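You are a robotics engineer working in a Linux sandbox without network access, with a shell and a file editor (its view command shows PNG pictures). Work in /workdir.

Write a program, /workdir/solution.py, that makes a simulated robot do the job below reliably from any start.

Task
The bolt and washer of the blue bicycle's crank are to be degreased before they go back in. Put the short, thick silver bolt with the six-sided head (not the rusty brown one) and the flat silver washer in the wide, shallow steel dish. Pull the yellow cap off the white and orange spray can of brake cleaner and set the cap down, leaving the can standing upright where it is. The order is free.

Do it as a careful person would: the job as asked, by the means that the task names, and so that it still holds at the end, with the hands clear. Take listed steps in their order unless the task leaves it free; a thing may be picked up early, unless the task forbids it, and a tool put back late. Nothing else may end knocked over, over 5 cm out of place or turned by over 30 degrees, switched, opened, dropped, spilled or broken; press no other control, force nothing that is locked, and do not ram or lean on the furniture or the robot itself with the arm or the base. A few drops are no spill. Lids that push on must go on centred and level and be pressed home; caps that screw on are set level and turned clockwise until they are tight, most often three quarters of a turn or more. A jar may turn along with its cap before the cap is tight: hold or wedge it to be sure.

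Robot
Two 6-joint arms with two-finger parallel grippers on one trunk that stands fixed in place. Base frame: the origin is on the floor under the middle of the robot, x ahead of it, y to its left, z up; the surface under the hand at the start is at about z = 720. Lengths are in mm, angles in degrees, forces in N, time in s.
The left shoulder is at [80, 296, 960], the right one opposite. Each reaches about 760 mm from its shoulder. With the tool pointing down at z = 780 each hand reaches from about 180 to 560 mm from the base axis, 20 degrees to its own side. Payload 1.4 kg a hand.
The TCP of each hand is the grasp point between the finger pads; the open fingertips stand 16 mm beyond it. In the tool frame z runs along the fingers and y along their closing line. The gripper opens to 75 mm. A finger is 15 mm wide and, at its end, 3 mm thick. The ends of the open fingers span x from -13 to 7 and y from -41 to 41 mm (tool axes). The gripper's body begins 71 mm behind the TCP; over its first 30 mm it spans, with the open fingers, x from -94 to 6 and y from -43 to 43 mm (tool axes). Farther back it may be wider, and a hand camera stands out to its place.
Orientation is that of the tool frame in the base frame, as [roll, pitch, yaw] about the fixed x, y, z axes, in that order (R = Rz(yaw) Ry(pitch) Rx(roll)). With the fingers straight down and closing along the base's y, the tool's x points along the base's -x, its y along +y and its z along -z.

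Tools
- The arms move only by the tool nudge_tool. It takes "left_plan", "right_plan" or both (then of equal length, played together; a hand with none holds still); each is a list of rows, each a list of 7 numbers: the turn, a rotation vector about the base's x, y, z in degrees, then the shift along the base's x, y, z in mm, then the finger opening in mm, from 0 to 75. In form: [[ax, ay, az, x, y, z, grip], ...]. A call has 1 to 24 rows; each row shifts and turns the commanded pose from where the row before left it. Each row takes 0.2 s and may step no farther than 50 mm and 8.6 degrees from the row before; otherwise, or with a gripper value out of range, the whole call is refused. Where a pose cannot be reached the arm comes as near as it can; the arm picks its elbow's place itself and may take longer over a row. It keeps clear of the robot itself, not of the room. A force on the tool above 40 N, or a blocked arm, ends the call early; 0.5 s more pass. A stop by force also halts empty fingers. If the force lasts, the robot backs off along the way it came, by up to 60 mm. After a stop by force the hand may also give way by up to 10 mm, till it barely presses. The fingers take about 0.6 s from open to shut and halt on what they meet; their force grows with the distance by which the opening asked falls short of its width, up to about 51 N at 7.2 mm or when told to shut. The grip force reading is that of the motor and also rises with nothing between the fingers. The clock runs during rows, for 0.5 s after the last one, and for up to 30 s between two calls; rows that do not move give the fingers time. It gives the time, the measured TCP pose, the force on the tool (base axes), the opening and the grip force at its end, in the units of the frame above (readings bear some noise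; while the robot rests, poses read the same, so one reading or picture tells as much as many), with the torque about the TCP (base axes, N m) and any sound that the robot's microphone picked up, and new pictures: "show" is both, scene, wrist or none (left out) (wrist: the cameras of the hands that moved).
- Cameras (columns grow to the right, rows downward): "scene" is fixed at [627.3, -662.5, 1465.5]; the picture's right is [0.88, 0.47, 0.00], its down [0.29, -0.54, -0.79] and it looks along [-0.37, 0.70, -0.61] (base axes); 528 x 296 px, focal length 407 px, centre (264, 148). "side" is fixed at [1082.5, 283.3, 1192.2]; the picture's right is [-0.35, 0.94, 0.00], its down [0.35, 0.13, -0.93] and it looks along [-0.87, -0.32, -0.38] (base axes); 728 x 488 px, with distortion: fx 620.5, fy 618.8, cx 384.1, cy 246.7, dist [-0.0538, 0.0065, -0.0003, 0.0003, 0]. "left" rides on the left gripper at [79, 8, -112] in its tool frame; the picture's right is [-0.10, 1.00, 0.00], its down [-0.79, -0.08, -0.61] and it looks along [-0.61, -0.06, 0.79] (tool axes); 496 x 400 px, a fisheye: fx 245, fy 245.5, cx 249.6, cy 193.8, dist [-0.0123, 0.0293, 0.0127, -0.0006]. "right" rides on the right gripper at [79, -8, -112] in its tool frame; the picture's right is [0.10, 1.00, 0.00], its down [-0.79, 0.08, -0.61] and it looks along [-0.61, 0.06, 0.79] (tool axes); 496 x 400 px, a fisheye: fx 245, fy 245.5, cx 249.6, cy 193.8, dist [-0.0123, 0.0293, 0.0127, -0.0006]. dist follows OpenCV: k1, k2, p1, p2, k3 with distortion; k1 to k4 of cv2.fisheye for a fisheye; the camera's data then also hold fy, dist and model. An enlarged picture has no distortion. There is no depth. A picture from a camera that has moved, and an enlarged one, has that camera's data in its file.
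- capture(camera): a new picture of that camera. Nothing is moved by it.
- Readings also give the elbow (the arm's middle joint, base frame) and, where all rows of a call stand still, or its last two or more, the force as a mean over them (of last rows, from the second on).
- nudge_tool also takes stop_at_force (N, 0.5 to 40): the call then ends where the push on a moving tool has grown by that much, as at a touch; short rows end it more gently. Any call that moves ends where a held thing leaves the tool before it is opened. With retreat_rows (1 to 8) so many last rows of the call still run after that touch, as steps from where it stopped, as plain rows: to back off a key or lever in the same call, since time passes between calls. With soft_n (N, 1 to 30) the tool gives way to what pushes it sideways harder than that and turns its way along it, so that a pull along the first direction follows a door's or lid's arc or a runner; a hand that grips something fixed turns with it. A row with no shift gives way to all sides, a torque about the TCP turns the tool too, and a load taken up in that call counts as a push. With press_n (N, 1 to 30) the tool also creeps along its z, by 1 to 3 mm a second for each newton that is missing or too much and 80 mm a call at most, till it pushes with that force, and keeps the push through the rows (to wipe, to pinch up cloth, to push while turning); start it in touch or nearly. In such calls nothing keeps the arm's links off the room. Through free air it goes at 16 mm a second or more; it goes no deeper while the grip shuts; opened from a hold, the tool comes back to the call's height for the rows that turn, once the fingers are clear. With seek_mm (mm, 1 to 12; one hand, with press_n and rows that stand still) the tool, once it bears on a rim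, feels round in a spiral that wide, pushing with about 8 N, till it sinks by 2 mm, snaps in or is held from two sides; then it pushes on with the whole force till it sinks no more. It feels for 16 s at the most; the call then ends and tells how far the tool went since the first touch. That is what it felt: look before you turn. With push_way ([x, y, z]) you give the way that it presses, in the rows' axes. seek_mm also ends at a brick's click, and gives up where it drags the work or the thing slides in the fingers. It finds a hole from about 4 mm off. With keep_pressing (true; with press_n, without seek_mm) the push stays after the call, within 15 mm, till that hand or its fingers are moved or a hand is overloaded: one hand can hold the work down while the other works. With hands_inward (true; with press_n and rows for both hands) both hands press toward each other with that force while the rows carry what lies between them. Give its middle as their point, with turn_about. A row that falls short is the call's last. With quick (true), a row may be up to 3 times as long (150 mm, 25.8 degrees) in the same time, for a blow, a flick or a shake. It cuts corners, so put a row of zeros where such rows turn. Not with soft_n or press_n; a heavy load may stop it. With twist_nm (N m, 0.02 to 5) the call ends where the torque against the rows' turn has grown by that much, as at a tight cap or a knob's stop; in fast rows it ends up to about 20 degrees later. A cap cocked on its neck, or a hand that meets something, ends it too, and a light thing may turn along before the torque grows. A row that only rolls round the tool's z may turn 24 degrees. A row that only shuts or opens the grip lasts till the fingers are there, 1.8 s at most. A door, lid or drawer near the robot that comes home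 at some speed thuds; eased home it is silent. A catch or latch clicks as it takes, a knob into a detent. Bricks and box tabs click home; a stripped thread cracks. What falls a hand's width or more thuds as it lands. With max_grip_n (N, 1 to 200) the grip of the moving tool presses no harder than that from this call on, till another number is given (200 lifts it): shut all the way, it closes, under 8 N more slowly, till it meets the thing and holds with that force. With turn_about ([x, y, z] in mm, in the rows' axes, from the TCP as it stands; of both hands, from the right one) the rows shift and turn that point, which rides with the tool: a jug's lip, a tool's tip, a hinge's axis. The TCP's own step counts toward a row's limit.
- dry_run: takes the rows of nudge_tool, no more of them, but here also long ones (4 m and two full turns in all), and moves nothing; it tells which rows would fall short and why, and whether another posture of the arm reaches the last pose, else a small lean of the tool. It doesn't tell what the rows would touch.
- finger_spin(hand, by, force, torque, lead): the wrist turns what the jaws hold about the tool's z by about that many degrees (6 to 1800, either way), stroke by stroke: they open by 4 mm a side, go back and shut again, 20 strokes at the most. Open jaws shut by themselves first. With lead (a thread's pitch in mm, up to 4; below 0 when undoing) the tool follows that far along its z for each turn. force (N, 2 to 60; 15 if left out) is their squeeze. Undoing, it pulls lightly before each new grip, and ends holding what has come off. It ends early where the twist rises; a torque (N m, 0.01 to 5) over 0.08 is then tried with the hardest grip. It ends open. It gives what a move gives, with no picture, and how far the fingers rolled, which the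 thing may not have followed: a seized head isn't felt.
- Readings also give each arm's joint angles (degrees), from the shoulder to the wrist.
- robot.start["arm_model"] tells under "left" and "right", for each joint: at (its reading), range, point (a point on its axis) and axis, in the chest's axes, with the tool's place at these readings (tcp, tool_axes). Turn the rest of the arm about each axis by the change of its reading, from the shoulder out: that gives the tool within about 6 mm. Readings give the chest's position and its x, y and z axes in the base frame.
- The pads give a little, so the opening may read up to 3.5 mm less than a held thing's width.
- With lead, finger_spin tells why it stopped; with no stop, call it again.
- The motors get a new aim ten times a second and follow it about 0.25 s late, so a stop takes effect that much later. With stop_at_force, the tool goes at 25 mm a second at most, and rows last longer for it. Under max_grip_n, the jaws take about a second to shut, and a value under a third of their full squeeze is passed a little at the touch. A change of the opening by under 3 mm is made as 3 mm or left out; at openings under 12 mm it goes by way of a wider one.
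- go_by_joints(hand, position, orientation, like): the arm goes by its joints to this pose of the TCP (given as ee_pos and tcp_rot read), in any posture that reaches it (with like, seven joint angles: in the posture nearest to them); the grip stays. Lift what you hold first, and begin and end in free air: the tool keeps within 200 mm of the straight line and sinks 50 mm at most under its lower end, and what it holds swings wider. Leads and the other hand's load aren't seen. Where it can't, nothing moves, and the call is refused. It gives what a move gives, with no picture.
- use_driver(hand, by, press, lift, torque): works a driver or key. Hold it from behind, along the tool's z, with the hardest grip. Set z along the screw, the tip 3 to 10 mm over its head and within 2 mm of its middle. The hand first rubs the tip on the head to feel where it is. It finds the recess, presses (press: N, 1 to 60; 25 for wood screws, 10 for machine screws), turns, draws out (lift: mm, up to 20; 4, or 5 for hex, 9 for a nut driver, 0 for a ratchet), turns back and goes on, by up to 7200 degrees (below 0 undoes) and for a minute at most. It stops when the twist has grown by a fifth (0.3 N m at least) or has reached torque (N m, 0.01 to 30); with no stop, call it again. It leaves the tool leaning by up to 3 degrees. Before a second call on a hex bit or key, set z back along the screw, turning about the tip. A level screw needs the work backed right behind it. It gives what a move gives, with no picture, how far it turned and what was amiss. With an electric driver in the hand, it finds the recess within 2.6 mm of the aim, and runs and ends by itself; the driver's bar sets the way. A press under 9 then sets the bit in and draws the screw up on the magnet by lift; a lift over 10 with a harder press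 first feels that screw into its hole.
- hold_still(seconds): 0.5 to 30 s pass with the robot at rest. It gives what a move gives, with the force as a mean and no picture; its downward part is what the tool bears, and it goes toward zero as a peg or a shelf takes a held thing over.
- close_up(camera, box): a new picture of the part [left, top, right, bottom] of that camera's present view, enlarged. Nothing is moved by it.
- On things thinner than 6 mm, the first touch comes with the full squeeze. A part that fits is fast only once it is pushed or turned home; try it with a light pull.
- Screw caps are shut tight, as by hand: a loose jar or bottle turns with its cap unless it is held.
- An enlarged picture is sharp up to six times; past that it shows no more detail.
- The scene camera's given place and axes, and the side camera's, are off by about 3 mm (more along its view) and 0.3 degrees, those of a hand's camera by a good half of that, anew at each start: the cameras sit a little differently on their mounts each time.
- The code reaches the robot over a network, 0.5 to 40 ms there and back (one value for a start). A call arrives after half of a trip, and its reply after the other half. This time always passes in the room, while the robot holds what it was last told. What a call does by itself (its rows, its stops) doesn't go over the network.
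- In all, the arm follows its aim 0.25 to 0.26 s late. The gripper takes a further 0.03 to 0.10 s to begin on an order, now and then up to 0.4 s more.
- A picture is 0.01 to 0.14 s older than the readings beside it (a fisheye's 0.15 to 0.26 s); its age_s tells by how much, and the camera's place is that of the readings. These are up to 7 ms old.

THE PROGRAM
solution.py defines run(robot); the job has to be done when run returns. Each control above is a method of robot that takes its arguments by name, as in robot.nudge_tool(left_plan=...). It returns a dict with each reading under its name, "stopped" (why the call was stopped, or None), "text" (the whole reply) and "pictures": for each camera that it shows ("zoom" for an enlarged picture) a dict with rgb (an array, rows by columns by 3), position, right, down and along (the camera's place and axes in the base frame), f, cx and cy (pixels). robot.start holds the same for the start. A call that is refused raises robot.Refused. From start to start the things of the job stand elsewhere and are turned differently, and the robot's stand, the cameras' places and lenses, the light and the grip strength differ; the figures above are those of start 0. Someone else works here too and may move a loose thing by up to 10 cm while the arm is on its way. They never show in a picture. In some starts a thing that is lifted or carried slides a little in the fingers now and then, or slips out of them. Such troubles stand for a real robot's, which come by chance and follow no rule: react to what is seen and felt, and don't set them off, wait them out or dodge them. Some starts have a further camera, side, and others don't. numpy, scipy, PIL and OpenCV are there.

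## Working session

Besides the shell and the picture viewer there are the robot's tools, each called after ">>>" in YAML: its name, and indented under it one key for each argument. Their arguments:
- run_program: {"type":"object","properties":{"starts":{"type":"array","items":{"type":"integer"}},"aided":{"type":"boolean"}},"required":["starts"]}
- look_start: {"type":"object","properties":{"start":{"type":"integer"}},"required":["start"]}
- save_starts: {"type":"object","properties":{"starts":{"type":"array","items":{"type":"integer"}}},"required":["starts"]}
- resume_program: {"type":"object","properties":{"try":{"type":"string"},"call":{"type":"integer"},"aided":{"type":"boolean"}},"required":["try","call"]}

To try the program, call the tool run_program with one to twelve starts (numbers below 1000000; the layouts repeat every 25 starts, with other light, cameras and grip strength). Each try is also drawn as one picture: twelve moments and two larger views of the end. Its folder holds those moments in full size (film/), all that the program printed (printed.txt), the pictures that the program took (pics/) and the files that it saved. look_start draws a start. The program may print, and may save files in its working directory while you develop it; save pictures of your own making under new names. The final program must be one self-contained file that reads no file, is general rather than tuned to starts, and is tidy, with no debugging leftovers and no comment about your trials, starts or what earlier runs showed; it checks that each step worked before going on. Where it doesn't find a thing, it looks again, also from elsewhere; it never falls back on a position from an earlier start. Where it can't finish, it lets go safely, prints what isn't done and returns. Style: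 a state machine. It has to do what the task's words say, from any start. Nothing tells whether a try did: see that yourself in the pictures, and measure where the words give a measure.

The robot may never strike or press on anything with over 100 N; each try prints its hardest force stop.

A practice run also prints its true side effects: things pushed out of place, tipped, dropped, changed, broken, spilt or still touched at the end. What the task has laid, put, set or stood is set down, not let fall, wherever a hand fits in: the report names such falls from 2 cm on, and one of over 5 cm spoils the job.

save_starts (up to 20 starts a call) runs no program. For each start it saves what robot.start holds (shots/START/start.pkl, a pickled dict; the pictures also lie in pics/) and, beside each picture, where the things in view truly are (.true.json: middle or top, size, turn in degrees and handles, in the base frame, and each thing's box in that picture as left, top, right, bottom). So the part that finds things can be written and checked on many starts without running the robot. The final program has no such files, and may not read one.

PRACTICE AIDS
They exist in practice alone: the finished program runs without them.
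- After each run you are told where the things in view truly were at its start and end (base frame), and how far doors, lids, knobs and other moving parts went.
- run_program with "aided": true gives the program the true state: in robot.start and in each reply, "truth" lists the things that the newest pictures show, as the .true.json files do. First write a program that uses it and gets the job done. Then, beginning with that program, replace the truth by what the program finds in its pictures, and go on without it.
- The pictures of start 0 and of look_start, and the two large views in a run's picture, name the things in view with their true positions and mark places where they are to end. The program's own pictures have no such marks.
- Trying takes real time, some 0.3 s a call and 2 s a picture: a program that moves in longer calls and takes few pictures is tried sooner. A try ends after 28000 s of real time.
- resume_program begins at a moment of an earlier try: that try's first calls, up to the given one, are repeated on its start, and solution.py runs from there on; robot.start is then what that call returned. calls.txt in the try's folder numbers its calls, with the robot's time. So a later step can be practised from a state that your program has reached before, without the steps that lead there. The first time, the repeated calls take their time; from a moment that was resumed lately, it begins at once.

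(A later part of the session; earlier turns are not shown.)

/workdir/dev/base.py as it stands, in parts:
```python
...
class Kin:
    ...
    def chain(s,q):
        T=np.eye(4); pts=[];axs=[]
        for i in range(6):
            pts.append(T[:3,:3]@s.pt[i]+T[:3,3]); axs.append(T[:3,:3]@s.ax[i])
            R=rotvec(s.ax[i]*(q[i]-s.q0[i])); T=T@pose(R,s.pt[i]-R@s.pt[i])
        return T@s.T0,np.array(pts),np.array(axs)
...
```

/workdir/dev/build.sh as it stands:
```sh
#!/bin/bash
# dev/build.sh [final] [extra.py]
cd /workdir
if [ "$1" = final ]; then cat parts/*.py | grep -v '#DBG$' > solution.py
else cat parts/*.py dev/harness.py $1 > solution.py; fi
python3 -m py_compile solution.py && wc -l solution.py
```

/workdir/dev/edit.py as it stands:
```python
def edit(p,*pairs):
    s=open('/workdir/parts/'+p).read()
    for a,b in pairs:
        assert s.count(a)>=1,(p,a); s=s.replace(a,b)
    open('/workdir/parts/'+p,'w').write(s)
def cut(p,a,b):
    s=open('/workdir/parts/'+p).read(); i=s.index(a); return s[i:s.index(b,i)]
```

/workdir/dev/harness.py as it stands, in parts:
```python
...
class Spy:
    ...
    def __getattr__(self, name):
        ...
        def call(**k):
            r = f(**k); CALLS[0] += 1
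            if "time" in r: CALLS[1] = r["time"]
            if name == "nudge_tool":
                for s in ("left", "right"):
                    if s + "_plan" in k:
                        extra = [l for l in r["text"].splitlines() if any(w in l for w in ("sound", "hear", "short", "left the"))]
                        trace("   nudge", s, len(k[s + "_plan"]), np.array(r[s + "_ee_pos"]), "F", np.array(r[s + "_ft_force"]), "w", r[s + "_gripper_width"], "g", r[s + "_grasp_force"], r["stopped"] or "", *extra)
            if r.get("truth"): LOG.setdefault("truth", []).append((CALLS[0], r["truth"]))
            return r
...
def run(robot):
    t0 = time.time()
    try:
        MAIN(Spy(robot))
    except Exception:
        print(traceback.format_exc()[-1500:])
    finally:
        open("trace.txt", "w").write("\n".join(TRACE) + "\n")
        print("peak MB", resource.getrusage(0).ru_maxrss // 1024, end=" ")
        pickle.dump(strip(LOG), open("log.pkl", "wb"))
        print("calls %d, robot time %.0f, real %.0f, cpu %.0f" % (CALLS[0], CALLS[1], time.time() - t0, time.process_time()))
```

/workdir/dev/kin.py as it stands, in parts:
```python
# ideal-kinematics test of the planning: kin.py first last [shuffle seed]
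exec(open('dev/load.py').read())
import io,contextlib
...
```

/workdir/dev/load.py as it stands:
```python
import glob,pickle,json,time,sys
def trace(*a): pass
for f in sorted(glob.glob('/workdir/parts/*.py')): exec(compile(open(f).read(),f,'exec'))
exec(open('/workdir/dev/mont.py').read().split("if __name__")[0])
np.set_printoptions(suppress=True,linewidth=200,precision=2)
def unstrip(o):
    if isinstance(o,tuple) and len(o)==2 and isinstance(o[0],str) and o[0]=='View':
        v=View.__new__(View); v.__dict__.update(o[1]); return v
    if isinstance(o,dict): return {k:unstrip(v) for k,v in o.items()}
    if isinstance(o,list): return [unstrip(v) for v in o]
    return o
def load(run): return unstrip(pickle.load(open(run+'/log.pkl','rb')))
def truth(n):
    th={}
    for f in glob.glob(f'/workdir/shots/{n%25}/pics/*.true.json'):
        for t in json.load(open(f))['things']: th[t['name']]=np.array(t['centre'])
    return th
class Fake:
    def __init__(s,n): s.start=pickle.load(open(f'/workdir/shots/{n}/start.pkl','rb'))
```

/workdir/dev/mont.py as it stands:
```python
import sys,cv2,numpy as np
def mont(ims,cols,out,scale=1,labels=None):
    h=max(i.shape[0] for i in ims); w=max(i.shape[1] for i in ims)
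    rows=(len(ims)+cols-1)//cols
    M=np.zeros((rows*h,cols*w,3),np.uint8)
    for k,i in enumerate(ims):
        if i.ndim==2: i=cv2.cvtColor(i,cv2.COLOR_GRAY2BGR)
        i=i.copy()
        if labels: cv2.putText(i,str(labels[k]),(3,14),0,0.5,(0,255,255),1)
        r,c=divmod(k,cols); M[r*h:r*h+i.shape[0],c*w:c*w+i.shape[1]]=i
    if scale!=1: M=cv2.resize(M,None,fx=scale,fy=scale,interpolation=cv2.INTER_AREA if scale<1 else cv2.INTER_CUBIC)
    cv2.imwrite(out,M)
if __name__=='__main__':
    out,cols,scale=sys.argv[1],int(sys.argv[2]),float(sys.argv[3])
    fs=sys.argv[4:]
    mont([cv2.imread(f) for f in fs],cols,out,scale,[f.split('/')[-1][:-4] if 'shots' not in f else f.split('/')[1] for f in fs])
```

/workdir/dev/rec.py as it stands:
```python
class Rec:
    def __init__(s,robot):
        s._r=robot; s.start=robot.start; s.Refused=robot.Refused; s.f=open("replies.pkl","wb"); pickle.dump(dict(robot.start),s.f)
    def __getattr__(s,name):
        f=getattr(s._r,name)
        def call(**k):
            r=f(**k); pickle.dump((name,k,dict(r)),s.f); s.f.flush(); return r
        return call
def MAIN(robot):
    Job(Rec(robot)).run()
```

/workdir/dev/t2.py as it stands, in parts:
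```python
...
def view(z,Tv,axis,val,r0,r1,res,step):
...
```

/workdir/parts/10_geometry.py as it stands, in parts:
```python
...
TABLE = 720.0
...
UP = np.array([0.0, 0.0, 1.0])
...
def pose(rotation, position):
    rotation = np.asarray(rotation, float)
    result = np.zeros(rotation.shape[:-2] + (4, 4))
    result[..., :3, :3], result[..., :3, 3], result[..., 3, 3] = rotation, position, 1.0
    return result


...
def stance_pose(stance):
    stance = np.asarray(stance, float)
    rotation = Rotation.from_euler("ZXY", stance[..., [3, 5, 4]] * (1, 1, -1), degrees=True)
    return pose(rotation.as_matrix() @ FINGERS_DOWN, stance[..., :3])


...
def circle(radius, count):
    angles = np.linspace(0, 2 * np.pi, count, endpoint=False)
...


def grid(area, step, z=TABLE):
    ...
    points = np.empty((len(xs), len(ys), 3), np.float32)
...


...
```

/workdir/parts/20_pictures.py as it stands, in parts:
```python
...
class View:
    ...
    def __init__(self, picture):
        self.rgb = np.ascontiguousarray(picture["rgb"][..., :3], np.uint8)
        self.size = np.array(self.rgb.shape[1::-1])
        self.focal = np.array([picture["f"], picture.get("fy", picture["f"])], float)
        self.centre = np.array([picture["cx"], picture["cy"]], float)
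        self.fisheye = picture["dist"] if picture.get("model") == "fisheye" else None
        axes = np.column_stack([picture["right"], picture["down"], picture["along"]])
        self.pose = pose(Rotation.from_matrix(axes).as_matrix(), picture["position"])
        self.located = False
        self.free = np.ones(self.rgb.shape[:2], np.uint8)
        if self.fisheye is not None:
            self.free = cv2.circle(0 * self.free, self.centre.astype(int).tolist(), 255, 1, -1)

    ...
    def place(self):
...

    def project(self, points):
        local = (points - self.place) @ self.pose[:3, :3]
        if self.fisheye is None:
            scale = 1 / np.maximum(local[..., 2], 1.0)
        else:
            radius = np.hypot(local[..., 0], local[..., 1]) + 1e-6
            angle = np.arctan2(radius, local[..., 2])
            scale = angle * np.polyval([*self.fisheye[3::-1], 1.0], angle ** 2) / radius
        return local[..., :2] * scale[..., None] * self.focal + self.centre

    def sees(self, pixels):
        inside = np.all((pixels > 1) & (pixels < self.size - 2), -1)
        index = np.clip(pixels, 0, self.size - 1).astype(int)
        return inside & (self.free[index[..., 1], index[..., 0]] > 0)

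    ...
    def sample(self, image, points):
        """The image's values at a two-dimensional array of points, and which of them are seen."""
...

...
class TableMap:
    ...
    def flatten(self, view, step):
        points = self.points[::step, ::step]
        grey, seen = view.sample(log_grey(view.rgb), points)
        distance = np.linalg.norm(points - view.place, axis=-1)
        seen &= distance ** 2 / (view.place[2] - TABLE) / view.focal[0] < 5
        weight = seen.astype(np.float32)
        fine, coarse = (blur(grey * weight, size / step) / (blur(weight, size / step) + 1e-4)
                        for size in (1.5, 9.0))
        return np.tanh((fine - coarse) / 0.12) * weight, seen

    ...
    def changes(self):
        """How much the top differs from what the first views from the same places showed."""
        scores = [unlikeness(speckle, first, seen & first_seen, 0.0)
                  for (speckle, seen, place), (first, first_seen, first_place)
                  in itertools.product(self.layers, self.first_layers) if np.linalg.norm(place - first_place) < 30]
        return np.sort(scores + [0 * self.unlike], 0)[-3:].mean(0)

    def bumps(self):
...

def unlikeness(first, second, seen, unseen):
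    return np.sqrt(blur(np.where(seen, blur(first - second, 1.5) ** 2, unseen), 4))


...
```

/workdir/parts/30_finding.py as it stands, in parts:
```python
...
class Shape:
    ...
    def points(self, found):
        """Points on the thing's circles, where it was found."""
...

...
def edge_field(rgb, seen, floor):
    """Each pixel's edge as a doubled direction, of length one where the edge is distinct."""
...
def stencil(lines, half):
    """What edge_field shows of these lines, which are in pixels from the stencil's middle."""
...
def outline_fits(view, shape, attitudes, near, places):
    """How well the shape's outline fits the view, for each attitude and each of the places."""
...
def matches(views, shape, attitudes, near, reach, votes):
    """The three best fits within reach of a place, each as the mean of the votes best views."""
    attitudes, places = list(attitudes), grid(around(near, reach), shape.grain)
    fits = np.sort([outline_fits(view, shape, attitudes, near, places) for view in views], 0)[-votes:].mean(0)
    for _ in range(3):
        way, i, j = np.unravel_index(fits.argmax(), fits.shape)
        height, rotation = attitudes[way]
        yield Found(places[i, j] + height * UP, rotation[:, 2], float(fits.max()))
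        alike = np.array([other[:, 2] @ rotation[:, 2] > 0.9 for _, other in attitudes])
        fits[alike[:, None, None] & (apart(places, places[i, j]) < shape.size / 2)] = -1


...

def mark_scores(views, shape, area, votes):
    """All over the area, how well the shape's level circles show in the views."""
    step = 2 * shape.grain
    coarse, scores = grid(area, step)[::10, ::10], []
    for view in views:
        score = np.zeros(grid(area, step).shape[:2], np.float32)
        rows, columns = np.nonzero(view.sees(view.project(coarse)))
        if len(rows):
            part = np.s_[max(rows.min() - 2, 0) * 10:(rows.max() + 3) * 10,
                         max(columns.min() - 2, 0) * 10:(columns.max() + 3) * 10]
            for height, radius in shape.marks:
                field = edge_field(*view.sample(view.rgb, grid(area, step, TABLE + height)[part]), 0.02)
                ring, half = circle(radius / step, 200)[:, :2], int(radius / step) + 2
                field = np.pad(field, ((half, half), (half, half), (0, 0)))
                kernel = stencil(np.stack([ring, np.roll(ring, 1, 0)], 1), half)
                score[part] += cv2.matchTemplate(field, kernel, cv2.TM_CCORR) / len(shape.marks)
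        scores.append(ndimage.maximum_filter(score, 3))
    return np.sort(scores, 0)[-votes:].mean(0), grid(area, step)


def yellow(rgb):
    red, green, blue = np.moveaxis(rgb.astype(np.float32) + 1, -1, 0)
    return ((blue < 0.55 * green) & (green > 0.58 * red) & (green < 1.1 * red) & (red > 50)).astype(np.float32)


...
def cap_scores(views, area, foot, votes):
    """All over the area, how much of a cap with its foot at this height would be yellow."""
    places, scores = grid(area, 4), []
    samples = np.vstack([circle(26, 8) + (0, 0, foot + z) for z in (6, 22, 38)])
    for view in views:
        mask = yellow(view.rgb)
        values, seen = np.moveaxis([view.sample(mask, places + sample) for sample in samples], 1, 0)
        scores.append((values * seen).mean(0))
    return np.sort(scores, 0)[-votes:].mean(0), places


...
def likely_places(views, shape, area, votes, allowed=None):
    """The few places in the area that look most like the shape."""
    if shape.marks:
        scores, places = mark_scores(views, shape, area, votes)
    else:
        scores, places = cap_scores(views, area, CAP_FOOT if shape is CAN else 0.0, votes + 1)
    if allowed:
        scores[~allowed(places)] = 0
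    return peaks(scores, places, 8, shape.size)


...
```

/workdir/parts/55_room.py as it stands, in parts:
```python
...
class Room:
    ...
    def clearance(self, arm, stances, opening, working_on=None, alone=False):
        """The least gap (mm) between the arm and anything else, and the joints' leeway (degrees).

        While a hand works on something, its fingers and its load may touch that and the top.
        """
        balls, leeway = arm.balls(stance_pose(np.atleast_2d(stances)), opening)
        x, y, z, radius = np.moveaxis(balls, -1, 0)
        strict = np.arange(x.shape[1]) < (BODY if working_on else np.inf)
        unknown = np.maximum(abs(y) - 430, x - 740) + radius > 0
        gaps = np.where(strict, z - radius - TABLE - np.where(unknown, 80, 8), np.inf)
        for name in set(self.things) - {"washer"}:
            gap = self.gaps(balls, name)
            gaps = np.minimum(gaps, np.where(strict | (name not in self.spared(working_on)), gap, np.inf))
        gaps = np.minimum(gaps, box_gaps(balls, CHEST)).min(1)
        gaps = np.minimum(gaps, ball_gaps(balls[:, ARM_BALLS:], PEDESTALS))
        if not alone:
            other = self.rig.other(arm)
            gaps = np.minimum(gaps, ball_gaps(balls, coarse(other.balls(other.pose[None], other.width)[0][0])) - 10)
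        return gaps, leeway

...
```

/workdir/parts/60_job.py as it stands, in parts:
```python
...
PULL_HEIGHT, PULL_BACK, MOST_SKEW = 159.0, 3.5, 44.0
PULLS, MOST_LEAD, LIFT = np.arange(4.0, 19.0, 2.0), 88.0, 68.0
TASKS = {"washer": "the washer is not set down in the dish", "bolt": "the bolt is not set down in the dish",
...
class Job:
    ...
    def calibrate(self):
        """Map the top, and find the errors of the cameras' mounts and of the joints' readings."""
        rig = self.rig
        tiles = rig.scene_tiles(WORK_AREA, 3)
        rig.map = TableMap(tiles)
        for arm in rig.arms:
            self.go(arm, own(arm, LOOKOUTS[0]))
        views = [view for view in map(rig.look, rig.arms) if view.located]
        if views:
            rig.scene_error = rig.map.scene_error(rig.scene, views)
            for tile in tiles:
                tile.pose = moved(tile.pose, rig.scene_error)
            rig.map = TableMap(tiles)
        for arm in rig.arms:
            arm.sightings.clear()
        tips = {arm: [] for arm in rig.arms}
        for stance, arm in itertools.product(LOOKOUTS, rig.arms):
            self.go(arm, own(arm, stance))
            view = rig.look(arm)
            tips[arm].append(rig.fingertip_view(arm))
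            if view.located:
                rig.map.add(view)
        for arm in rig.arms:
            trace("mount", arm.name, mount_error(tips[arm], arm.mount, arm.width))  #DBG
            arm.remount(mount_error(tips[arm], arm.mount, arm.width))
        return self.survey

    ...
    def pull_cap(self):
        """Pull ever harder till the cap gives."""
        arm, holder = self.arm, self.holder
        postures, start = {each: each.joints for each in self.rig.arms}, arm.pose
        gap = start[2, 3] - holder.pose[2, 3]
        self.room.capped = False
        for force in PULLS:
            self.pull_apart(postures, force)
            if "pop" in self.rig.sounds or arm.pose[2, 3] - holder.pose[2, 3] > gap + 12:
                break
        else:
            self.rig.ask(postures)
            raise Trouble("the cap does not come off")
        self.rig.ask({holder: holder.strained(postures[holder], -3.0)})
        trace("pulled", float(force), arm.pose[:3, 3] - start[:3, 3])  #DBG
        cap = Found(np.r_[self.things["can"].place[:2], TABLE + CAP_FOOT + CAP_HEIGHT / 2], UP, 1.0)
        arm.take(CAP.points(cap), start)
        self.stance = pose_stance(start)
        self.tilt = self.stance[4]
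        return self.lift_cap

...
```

```bash
cd /workdir && cat > dev/replay.py <<'EOF'
# replay.py run [mem|cpu]: feed the recorded replies to the present parts
exec(open('dev/load.py').read())
import tracemalloc, functools, types, resource, traceback
def keep(*a,**k): pass
class Replay:
    class Refused(Exception): pass
    def __init__(s,run):
        s.f=open(run+'/replies.pkl','rb'); s.start=pickle.load(s.f); s.n=0; s.worst=0
    def __getattr__(s,name):
        def call(**k):
            was,kk,r=pickle.load(s.f); s.n+=1
            if was!=name: raise SystemExit(print("diverged at",s.n,was,name))
            if name=='nudge_tool':
                for p in k:
                    if p in kk: s.worst=max(s.worst,abs(np.sum(k[p],0)-np.sum(kk[p],0))[:6].max())
            return r
        return call
PEAK={}; STACK=[]
def wrap(f,name):
    @functools.wraps(f)
    def g(*a,**k):
        cur,pk=tracemalloc.get_traced_memory()
        for e in STACK: e[0]=max(e[0],pk)
        tracemalloc.reset_peak(); STACK.append([0])
        try: return f(*a,**k)
        finally:
            pk=max(STACK.pop()[0],tracemalloc.get_traced_memory()[1])
            for e in STACK: e[0]=max(e[0],pk)
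            old=PEAK.get(name,(0,0)); PEAK[name]=(max(old[0],pk-cur),max(old[1],pk))
    return g
mode=sys.argv[2] if len(sys.argv)>2 else ''
if mode=='mem':
    for n,o in list(globals().items()):
        if isinstance(o,types.FunctionType) and 'parts/' in o.__code__.co_filename and n not in('pose','turn','carry','unit'): globals()[n]=wrap(o,n)
        if isinstance(o,type) and n in('Job','Room','Rig','TableMap','View','Arm'):
            for m,f in list(vars(o).items()):
                if isinstance(f,types.FunctionType): setattr(o,m,wrap(f,n+'.'+m))
    tracemalloc.start()
R=Replay(sys.argv[1]); t0=time.process_time()
try:
    if mode=='cpu':
        import cProfile,pstats; p=cProfile.Profile(); p.runcall(run,R)
    else: run(R)
except (EOFError,SystemExit) as e: print('ended',repr(e))
print('calls',R.n,'worst diff %.2f'%R.worst,'cpu %.0f'%(time.process_time()-t0),'maxrss',resource.getrusage(0).ru_maxrss//1024)
if mode=='cpu': pstats.Stats(p).sort_stats('cumtime').print_stats('parts/',28)
for n,(d,t) in sorted(PEAK.items(),key=lambda e:-e[1][0])[:32]: print('%-24s +%4d MB  total %4d'%(n,d>>20,t>>20))
EOF
(python3 dev/replay.py runs/044_start122 mem > /tmp/m.txt 2>&1 &) ; python3 dev/replay.py runs/044_start122 cpu 2>&1 | cut -c1-150 | grep -v '^$'; sleep 45; cat /tmp/m.txt
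```

```text
calls 313 worst diff 0.00 cpu 164 maxrss 673
         27319981 function calls (27299806 primitive calls) in 168.096 seconds
   Ordered by: cumulative time
   List reduced from 738 to 201 due to restriction <'parts/'>
   List reduced from 201 to 28 due to restriction <28>
   ncalls  tottime  percall  cumtime  percall filename:lineno(function)
        1    0.000    0.000  168.097  168.097 /workdir/parts/60_job.py:588(run)
        1    0.001    0.001  168.092  168.092 /workdir/parts/60_job.py:42(run)
       13    0.000    0.000   99.870    7.682 /workdir/parts/55_room.py:110(best_fit)
      112    0.005    0.000   99.868    0.892 /workdir/parts/55_room.py:112(fit)
      111    0.018    0.000   93.999    0.847 /workdir/parts/30_finding.py:188(fit_shape)
      582    0.154    0.000   93.979    0.161 /workdir/parts/30_finding.py:168(matches)
      112    0.001    0.000   92.814    0.829 /workdir/parts/55_room.py:126(<genexpr>)
      476    1.488    0.003   90.147    0.189 /workdir/parts/30_finding.py:140(outline_fits)
        1    0.000    0.000   83.687   83.687 /workdir/parts/60_job.py:210(survey)
        1    0.004    0.004   77.272   77.272 /workdir/parts/60_job.py:169(seek)
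        4    0.009    0.002   77.267   19.317 /workdir/parts/60_job.py:140(find)
        9    0.000    0.000   39.839    4.427 /workdir/parts/60_job.py:115(sight)
        2    0.000    0.000   35.824   17.912 /workdir/parts/60_job.py:408(check_part)
    19922    8.884    0.000   31.672    0.002 /workdir/parts/30_finding.py:56(edges)
       49    0.001    0.000   27.431    0.560 /workdir/parts/50_rig.py:66(look)
       49    0.002    0.000   27.387    0.559 /workdir/parts/50_rig.py:56(locate)
       36    0.002    0.000   27.021    0.751 /workdir/parts/60_job.py:99(watch)
       49    0.021    0.000   25.056    0.511 /workdir/parts/20_pictures.py:157(locate)
      104    0.494    0.005   25.042    0.241 /workdir/parts/20_pictures.py:138(match)
     1105    0.118    0.000   17.768    0.016 /workdir/parts/20_pictures.py:50(sample)
      136    1.054    0.008   16.816    0.124 /workdir/parts/20_pictures.py:106(flatten)
        4    0.001    0.000   16.134    4.033 /workdir/parts/30_finding.py:289(likely_places)
        3    0.127    0.042   15.123    5.041 /workdir/parts/30_finding.py:233(mark_scores)
     5551   11.750    0.002   12.615    0.002 /workdir/parts/20_pictures.py:31(project)
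        3    0.000    0.000   12.339    4.113 /workdir/parts/60_job.py:383(carry)
        1    0.001    0.001   11.836   11.836 /workdir/parts/60_job.py:183(calibrate)
       31    0.001    0.000   10.931    0.353 /workdir/parts/60_job.py:61(go)
        2    0.000    0.000    9.923    4.962 /workdir/parts/60_job.py:289(approach)
```

```bash
sleep 120; cat /tmp/m.txt
```

```text
calls 313 worst diff 0.00 cpu 230 maxrss 670
run                      + 491 MB  total  493
Job.run                  + 491 MB  total  493
Job.survey               + 438 MB  total  493
Job.seek                 + 372 MB  total  493
Job.find                 + 372 MB  total  493
likely_places            + 369 MB  total  493
mark_scores              + 369 MB  total  493
Job.carry                + 308 MB  total  388
Job.go                   + 307 MB  total  388
Room.route               + 307 MB  total  388
Room.clearance           + 307 MB  total  388
ball_gaps                + 300 MB  total  388
Job.lift_cap             + 245 MB  total  326
Job.rest                 + 245 MB  total  326
Job.destination          + 146 MB  total  227
Job.settings             + 146 MB  total  227
Room.merit               + 145 MB  total  227
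Job.calibrate            + 130 MB  total  133
box_gaps                 +  93 MB  total  227
TableMap.__init__        +  78 MB  total  114
TableMap.changes         +  72 MB  total  193
Job.grip_cap             +  71 MB  total  151
Job.grip_can             +  71 MB  total  151
Job.hold_can             +  70 MB  total  151
Job.watch                +  70 MB  total  180
Rig.look                 +  70 MB  total  180
Job.check_cap            +  70 MB  total  150
Job.go_above             +  70 MB  total  150
Job.aim                  +  70 MB  total  150
Job.check_part           +  70 MB  total  150
Job.plan_pick            +  69 MB  total  150
Job.approach             +  69 MB  total  150
```

```bash
cd /workdir && python3 - <<'EOF'
exec(open('dev/edit.py').read())
edit('20_pictures.py',
('''        self.focal = np.array([picture["f"], picture.get("fy", picture["f"])], float)
        self.centre = np.array([picture["cx"], picture["cy"]], float)
        self.fisheye = picture["dist"] if picture.get("model") == "fisheye" else None
''','''        self.focal = np.float32([picture["f"], picture.get("fy", picture["f"])])
        self.centre = np.float32([picture["cx"], picture["cy"]])
        self.fisheye = np.float32([*picture["dist"][3::-1], 1]) if picture.get("model") == "fisheye" else None
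'''),
('''        local = (points - self.place) @ self.pose[:3, :3]
''','''        frame = self.pose.astype(points.dtype)
        local = (points - frame[:3, 3]) @ frame[:3, :3]
'''),
('np.polyval([*self.fisheye[3::-1], 1.0], angle ** 2)','np.polyval(self.fisheye, angle ** 2)'),
('''np.clip(pixels, 0, self.size - 1).astype(int)''','''np.clip(pixels.astype(np.int32), 0, self.size - 1)'''),
('''        self.size = np.array(self.rgb.shape[1::-1])''','''        self.size = np.int32(self.rgb.shape[1::-1])'''),
('''        distance = np.linalg.norm(points - view.place, axis=-1)
        seen &= distance ** 2 / (view.place[2] - TABLE) / view.focal[0] < 5
''','''        seen &= ((points - np.float32(view.place)) ** 2).sum(-1) < 5 * (view.place[2] - TABLE) * view.focal[0]
'''),
('''        scores = [unlikeness(speckle, first, seen & first_seen, 0.0)
                  for (speckle, seen, place), (first, first_seen, first_place)
                  in itertools.product(self.layers, self.first_layers) if np.linalg.norm(place - first_place) < 30]
        return np.sort(scores + [0 * self.unlike], 0)[-3:].mean(0)
''','''        scores = (unlikeness(speckle, first, seen & first_seen, 0.0)
                  for (speckle, seen, place), (first, first_seen, first_place)
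                  in itertools.product(self.layers, self.first_layers) if np.linalg.norm(place - first_place) < 30)
        return mean_of_best(itertools.chain([0 * self.unlike], scores), 3)
'''),
('''def unlikeness(''','''def mean_of_best(scores, votes):
    """At each place the mean of the votes highest scores, of which only that many are kept at a time."""
    best = []
    for score in scores:
        for rank, other in enumerate(best):
            best[rank], score = np.maximum(other, score), np.minimum(other, score)
        best = (best + [score])[:votes]
    return sum(best) / len(best)


def unlikeness('''))
s=cut('30_finding.py','def mark_scores','def yellow')
edit('30_finding.py',
(s,'''def mark_score(view, shape, places):
    """At each of a grid's places, how well the shape's level circles show in the view."""
    step, score = 2 * shape.grain, np.zeros(places.shape[:2], np.float32)
    rows, columns = np.nonzero(view.sees(view.project(places[::10, ::10])))
    if not len(rows):
        return score
    part = np.s_[max(rows.min() - 2, 0) * 10:(rows.max() + 3) * 10,
                 max(columns.min() - 2, 0) * 10:(columns.max() + 3) * 10]
    for height, radius in shape.marks:
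        field = edge_field(*view.sample(view.rgb, places[part] + np.float32(height * UP)), 0.02)
        ring, half = circle(radius / step, 200)[:, :2], int(radius / step) + 2
        field = np.pad(field, ((half, half), (half, half), (0, 0)))
        kernel = stencil(np.stack([ring, np.roll(ring, 1, 0)], 1), half)
        score[part] += cv2.matchTemplate(field, kernel, cv2.TM_CCORR) / len(shape.marks)
    return ndimage.maximum_filter(score, 3)


'''),
('''        scores, places = mark_scores(views, shape, area, votes)
''','''        places = grid(area, 2 * shape.grain)
        scores = mean_of_best((mark_score(view, shape, places) for view in views), votes)
'''),
('np.sort([outline_fits(view, shape, attitudes, near, places) for view in views], 0)[-votes:].mean(0)',
 'mean_of_best((outline_fits(view, shape, attitudes, near, places) for view in views), votes)'),
('return np.sort(scores, 0)[-votes:].mean(0), places','return mean_of_best(scores, votes), places'))
edit('55_room.py',
('''        balls, leeway = arm.balls(stance_pose(np.atleast_2d(stances)), opening)
''','''        stances = np.atleast_2d(stances)
        if len(stances) > 100:
            return np.hstack([self.clearance(arm, stances[first:first + 100], opening, working_on, alone)
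                              for first in range(0, len(stances), 100)])
        balls, leeway = arm.balls(stance_pose(stances), opening)
'''))
EOF
grep -n "fisheye" parts/*.py | cut -c1-170; sed -i 's/\[:32\]/[:60]/' dev/replay.py
(python3 dev/replay.py runs/044_start122 mem > /tmp/m.txt 2>&1 &) ; python3 dev/replay.py runs/044_start120 2>&1 | cut -c1-150 | grep -v '^$'; sleep 5; cat /tmp/m.txt
```

```text
parts/20_pictures.py:19:        self.fisheye = np.float32([*picture["dist"][3::-1], 1]) if picture.get("model") == "fisheye" else None
parts/20_pictures.py:24:        if self.fisheye is not None:
parts/20_pictures.py:34:        if self.fisheye is None:
parts/20_pictures.py:39:            scale = angle * np.polyval(self.fisheye, angle ** 2) / radius
parts/20_pictures.py:77:    size = (view.size if view.fisheye is None else np.full(2, view.size[0])) / zoom
parts/55_room.py:148:        if view.fisheye is None:
pinch: a move was stopped: stopped in row 3 (left hand): the held thing left the tool; the commanded pose is now the measured one
calls 419 worst diff 1.11 cpu 184 maxrss 321
diverged at 88 close_up capture
ended SystemExit(None)
calls 88 worst diff 0.22 cpu 12 maxrss 265
run                      + 143 MB  total  145
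Job.run                  + 142 MB  total  145
Job.calibrate            +  96 MB  total   99
Job.survey               +  90 MB  total  145
TableMap.__init__        +  46 MB  total   83
Job.watch                +  35 MB  total  145
Rig.look                 +  35 MB  total  145
Rig.locate               +  35 MB  total  145
TableMap.locate          +  35 MB  total  145
TableMap.scene_error     +  35 MB  total   71
TableMap.match           +  35 MB  total  145
TableMap.add             +  35 MB  total  145
TableMap.flatten         +  35 MB  total  145
View.sample              +  34 MB  total  145
View.project             +  34 MB  total  145
View.sees                +  14 MB  total  136
grid                     +  10 MB  total  114
Rig.hand_tiles           +   9 MB  total  120
unlikeness               +   6 MB  total  131
Job.go                   +   6 MB  total  116
Room.route               +   6 MB  total  116
cheapest_path            +   6 MB  total  116
Room.clearance           +   6 MB  total  116
ball_gaps                +   6 MB  total  116
Rig.scene_tiles          +   6 MB  total    8
blur                     +   3 MB  total  133
mount_error              +   3 MB  total   71
log_grey                 +   1 MB  total  112
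Rig.fingertip_view       +   1 MB  total   64
Rig.enlarge              +   0 MB  total  119
Rig.scene_view           +   0 MB  total  120
View.hide                +   0 MB  total  120
Job.__init__             +   0 MB  total    3
Rig.__init__             +   0 MB  total    3
View.pixel_size          +   0 MB  total  115
Arm.__init__             +   0 MB  total    3
View.__init__            +   0 MB  total  119
box_gaps                 +   0 MB  total  110
tile_boxes               +   0 MB  total  114
Arm.balls                +   0 MB  total  109
View.recast              +   0 MB  total  111
Arm.learn                +   0 MB  total  110
coarse                   +   0 MB  total  109
hand_balls               +   0 MB  total  109
Arm.solve                +   0 MB  total  109
Arm.move                 +   0 MB  total  109
Arm.play                 +   0 MB  total  109
hand_parts               +   0 MB  total  119
Rig.nudge                +   0 MB  total  109
Arm.rows                 +   0 MB  total  109
finger_points            +   0 MB  total  119
Room.waypoints           +   0 MB  total  109
turn_between             +   0 MB  total  110
Arm.remount              +   0 MB  total   68
pose_stance              +   0 MB  total  109
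stance_pose              +   0 MB  total  109
between                  +   0 MB  total  109
moved                    +   0 MB  total  111
Room.__init__            +   0 MB  total    2
circle                   +   0 MB  total  119
```

```bash
cd /workdir && n=$(grep -n "TROUBLE" runs/044_start120/trace.txt | head -1 | cut -d: -f1); sed -n $((n-14)),$((n+3))p runs/044_start120/trace.txt | cut -c1-200; grep -E "STATE|seek|option|landed|down" runs/044_start120/trace.txt | sed -n 1,60p | cut -c1-140 | tr '\n' ';' | sed 's/STATE //g'; for r in runs/04[234]_*; do echo $r $(grep -E "pulled" $r/trace.txt | cut -c10-); done
```

```text
[118 100] creep left [ 0.12 -0.23  0.74] [-0.17  0.29  0.15]
[119 101]    nudge left 2 [256.4 156.1 738.5] F [-0.5  1.4  6.9] w 38.00 g 0.10 
[119 101] creep left [ 0.12 -0.32  0.93] [-0.17  0.29  0.15]
[120 102]    nudge left 2 [256.3 156.  738.3] F [-2.5  3.4 11.9] w 38.00 g 0.10 
[120 102] creep left [ 0.21 -0.23  1.13] [-0.17  0.29  0.15]
[121 102]    nudge left 2 [256.3 156.  737.9] F [-2.4  4.1 15.4] w 38.00 g 0.00 
[121 102] creep left [ 0.21 -0.23  1.53] [-0.17  0.29  0.15]
[122 103]    nudge left 2 [256.7 156.5 738.4] F [1.3 0.  4.4] w 38.00 g 0.10 
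[122 103] landed [ 0.18  0.7  -1.02 -0.05 -0.13  0.33]
[123 103] locate left True [261.65 161.62 736.23] [-0.84 -0.48  0.37] [-0.    0.07 -0.12]
[123 103] STATE pinch
[123 103] down [-0.66  0.23 -0.65 -0.17 -0.15  0.27]
[124 105]    nudge left 3 [255.9 156.7 738.5] F [ 0.6 -0.2  2.4] w 17.90 g 50.90 
[125 107]    nudge left 7 [252.  160.6 749.2] F [-0.2 -0.4 -0.1] w 0.00 g 38.70 stopped in row 3 (left hand): the held thing left the tool; the commanded pose is now the measured one stopped in row 3 
[125 107] TROUBLE a move was stopped: stopped in row 3 (left hand): the held thing left the tool; the commanded pose is now the measured one
[125 107] STATE recover
[126 108]    nudge left 4 [252.  160.6 749.2] F [-0.6 -1.  -0.2] w 0.00 g 38.60 
[127 109]    nudge right 2 [ 278.  -408.1  986.5] F [-0.8  0.1  0.1] w 75.00 g 0.20 
[0 0] calibrate;[31 25] survey;[91 44] seek can <[549.5  80.4 808. ] fit 0.66> 8 True;[91 44] seek dish <[475. 304. 762.] fit 0.66> 8 True;[91 44] seek washer <[263.2 161.6 721. ] fit 0.82> 17 True;[91 44] seek bolt <[ 483.5 -116.2  735.5] fit 0.55> 17 True;[91 44] choose;[91 44] plan_pick;[91 44] option left 327.59 [263.11 161.79 736.89 -64.29  10.     0.  ];[91 44] option right 264.35 [263.1  161.38 737.14  66.26  15.     0.  ];[91 44] approach;[104 87] descend;[122 103] landed [ 0.18  0.7  -1.02 -0.05 -0.13  0.33];[123 103] pinch;[123 103] down [-0.66  0.23 -0.65 -0.17 -0.15  0.27];[125 107] recover;[138 120] survey;[192 144] seek washer <[263. 158. 721.] fit 0.86> 17 True;[192 144] choose;[192 144] plan_pick;[192 144] option left 322.36 [ 263.06  158.21  736.89 -105.     10.      0.  ];[192 144] option right 264.34 [262.9  157.78 737.14  66.12  15.     0.  ];[192 144] approach;[204 168] descend;[222 184] landed [-0.32  0.26 -0.71  0.13  0.14  0.29];[223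 184] pinch;[223 184] down [-0.51 -0.06 -0.85 -0.04  0.11  0.32];[225 188] carry;[236 200] set_down;[249 214] down [ 0.36  0.3  -0.57  0.01  0.52 -0.32];[252 218] check_part;[256 218] choose;[256 218] plan_pick;[256 218] option left 315.76 [ 479.49 -112.21  745.33  -44.51   35.      0.  ];[256 218] option right 264.75 [ 481.37 -117.08  745.39   23.48   10.      0.  ];[256 218] approach;[277 238] descend;[289 252] pinch;[289 252] down [-0.4   0.2  -0.73  0.08 -0.03 -0.16];[291 255] carry;[305 266] set_down;[317 279] down [ 2.16  0.55  0.58 -0.31  1.06  0.07];[320 284] check_part;[324 284] choose;[324 284] plan_cap;[324 284] option left 258.94 [542.59  89.04 822.   -44.    79.     0.  ] [552.32  71.07 888.18 100.    80.     0.  ];[324 284] option right 293.70 [550.88  70.41 822.    92.    79.     0.  ] [549.51  90.85 894.26 -84.    50.     0.  ];[324 284] approach_can;[334 329] hold_can;[353 350] grip_cap;[371 369] pull_cap;[374 373] lift_cap;[391 395] carry;[399 403] set_down;[411 416] down [ 2.98 -0.79 -1.16 -0.16  1.21  0.18];[414 421] check_cap;[418 423] choose;[418 423] finish;runs/042_start124 pulled 8.00 [ 8. 7.72 20.1 ]
runs/043_start110 pulled 12.00 [11.59 12.9 39.14]
runs/043_start113 pulled 16.00 [-14.77 18.54 72.45]
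runs/043_start131 pulled 14.00 [ 8.64 -19.15 66.72]
runs/043_start132 pulled 6.00 [ 9.55 -2.41 45.63]
runs/043_start141 pulled 8.00 [ 11.49 -10.51 29.12]
runs/043_start144 pulled 14.00 [ 9.42 16.81 51.07]
runs/044_start115 pulled 8.00 [ 8.52 10.02 26.57]
runs/044_start117 pulled 8.00 [11.18 -9.43 38.67]
runs/044_start118 pulled 4.00 [ 5.25 -2.78 9.72]
runs/044_start120 pulled 6.00 [ 7.49 -4.75 15.45]
runs/044_start122 pulled 12.00 [ 9.28 14.36 41.89]
```

```bash
cd /workdir && for r in 043_start113 043_start131; do n=$(grep -n "STATE pull_cap" runs/$r/trace.txt | head -1 | cut -d: -f1); grep option runs/$r/trace.txt | tail -2;  sed -n $((n-1)),$((n+24))p runs/$r/trace.txt | cut -c1-120; done
```

```text
[297 282] option left 286.49 [587.12  -2.01 822.   -88.    79.     0.  ] [585.07 -22.77 892.63  76.    60.     0.  ]
[297 282] option right 284.20 [585.59 -23.83 822.    80.    79.     0.  ] [586.41  -2.63 890.58 -84.    70.     0.  ]
[344 355]    nudge right 3 [591.8 -27.5 897.7] F [ 0. -1.  1.] w 64.60 g 54.60 
[344 355] STATE pull_cap
[344 355] pull 4.00 0.00
[345 356]    nudge left 5 [586.4  -9.5 832. ] F [-1.5  0.9  3. ] w 65.00 g 54.80 
[345 356]    nudge right 5 [592.2 -27.4 899.4] F [-3.   0.5 -4.1] w 64.60 g 55.30 
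[345 356] pull 6.00 0.00
[346 358]    nudge left 3 [586.  -10.1 830.8] F [-3.5  1.   5.4] w 65.00 g 55.10 
[346 358]    nudge right 3 [592.5 -27.9 899.8] F [-5.3 -0.4 -6.9] w 64.60 g 55.10 
[346 358] pull 8.00 0.00
[347 359]    nudge left 3 [586.1 -10.3 830. ] F [ 3.4 -0.9  6.2] w 65.00 g 54.90 
[347 359]    nudge right 3 [592.4 -26.8 900.4] F [-1.8 -2.  -7.5] w 64.60 g 54.50 
[347 359] pull 10.00 0.00
[348 360]    nudge left 3 [586.  -10.2 829.2] F [-0.9  0.6  8.9] w 65.00 g 55.10 
[348 360]    nudge right 3 [592.2 -26.7 901.4] F [-1.  -0.5 -9.9] w 64.60 g 54.90 
[348 360] pull 12.00 0.40
[349 361]    nudge left 2 [586.5  -9.9 828.4] F [-5.2  1.2 11.3] w 65.00 g 54.90 
[349 361]    nudge right 2 [592.  -26.6 901.9] F [  4.1  -0.5 -10.4] w 64.60 g 54.80 
[349 361] pull 14.00 1.10
[350 362]    nudge left 3 [586.8 -10.  828.3] F [-1.6  0.2 11.5] w 65.00 g 55.20 
[350 362]    nudge right 3 [591.5 -26.5 902. ] F [15.8  2.6 -9.8] w 64.60 g 54.70 
[350 362] pull 16.00 1.90
[351 363]    nudge left 3 [583.4 -11.2 828.9] F [-2.5  2.5 13.3] w 65.00 g 54.70  heard: pop
[351 363]    nudge right 3 [576.7 -10.4 970.7] F [10.9  2.3  0. ] w 64.60 g 55.20  heard: pop
[352 365]    nudge left 6 [584.7 -10.8 832.4] F [-5.7  0.5  1.8] w 65.00 g 55.10 
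[352 365] pulled 16.00 [-14.77  18.54  72.45]
[352 365] STATE lift_cap
[211 189] option left 292.15 [475.6  -15.94 822.   -72.    79.     0.  ] [479.33 -35.9  894.26  92.    50.     0.  ]
[211 189] option right 293.88 [477.09 -37.23 822.    80.    79.     0.  ] [479.99 -16.95 894.26 -96.    50.     0.  ]
[259 271]    nudge left 3 [474.8 -23.6 902.4] F [-0.6  1.   0.9] w 64.70 g 50.80 
[259 271] STATE pull_cap
[259 271] pull 4.00 0.00
[260 272]    nudge left 4 [475.  -24.1 904.2] F [ 3.2  0.2 -2.7] w 64.70 g 50.80 
[260 272]    nudge right 4 [484.9 -36.4 807.8] F [-0.8  0.3  3.3] w 65.40 g 51.00 
[260 272] pull 6.00 0.00
[261 273]    nudge left 3 [475.1 -24.2 904.7] F [ 1.4  0.8 -5.4] w 64.70 g 51.50 
[261 273]    nudge right 3 [484.8 -36.8 807.1] F [-0.6  0.1  5.2] w 65.40 g 50.70 
[261 273] pull 8.00 0.00
[262 274]    nudge left 3 [475.4 -24.2 905.4] F [ 1.3  1.1 -7.7] w 64.70 g 50.90 
[262 274]    nudge right 3 [485.  -37.1 806.7] F [-2.4 -0.8  8.3] w 65.40 g 50.90 
[262 274] pull 10.00 0.00
[263 275]    nudge left 3 [475.6 -24.4 906.1] F [ 3.9  0.1 -7.7] w 64.70 g 50.50 
[263 275]    nudge right 3 [485.  -37.3 806.3] F [-1.2 -0.9  9.2] w 65.40 g 50.40 
[263 275] pull 12.00 0.00
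[264 276]    nudge left 3 [475.8 -24.3 906.5] F [ -2.8   2.2 -11.9] w 64.70 g 51.20 
[264 276]    nudge right 3 [484.9 -37.6 805.9] F [-1.4 -0.7 10.6] w 65.40 g 50.60 
[264 276] pull 14.00 0.10
[265 278]    nudge left 3 [483.  -41.1 970.1] F [ 4.8 -0.7  1.4] w 64.70 g 51.20  heard: pop
[265 278]    nudge right 3 [484.7 -37.3 805.2] F [-0.6 -0.6 12.5] w 65.40 g 51.00  heard: pop
[266 280]    nudge right 7 [485.3 -37.  807.5] F [-0.6 -0.5  3.3] w 65.40 g 51.20 
[266 280] pulled 14.00 [  8.64 -19.15  66.72]
[266 280] STATE lift_cap
[266 280] creep left [-8.64 19.15  1.28] [8.28 5.74 1.93]
[267 281]    nudge left 4 [481.1 -38.  985. ] F [-5.3  2.5 -2.3] w 64.70 g 50.80 
[267 281] creep left [ -6.77  15.96 -13.66] [7.35 5.42 2.22]
```

```bash
cd /workdir && python3 - <<'EOF'
exec(open('dev/edit.py').read())
edit('60_job.py',
('PULLS, MOST_LEAD, LIFT = np.arange(4.0, 19.0, 2.0), 88.0, 68.0','PULLS, MOST_LEAD, LIFT = (4, 6, 8, 10, 12, 14, 16, 18, 6, 18, 6, 20), 88.0, 68.0'),
('"""Pull ever harder till the cap gives."""','"""Pull ever harder, and at last with tugs, till the cap gives."""'))
EOF
dev/build.sh dev/rec.py
```

```text
1895 solution.py
```

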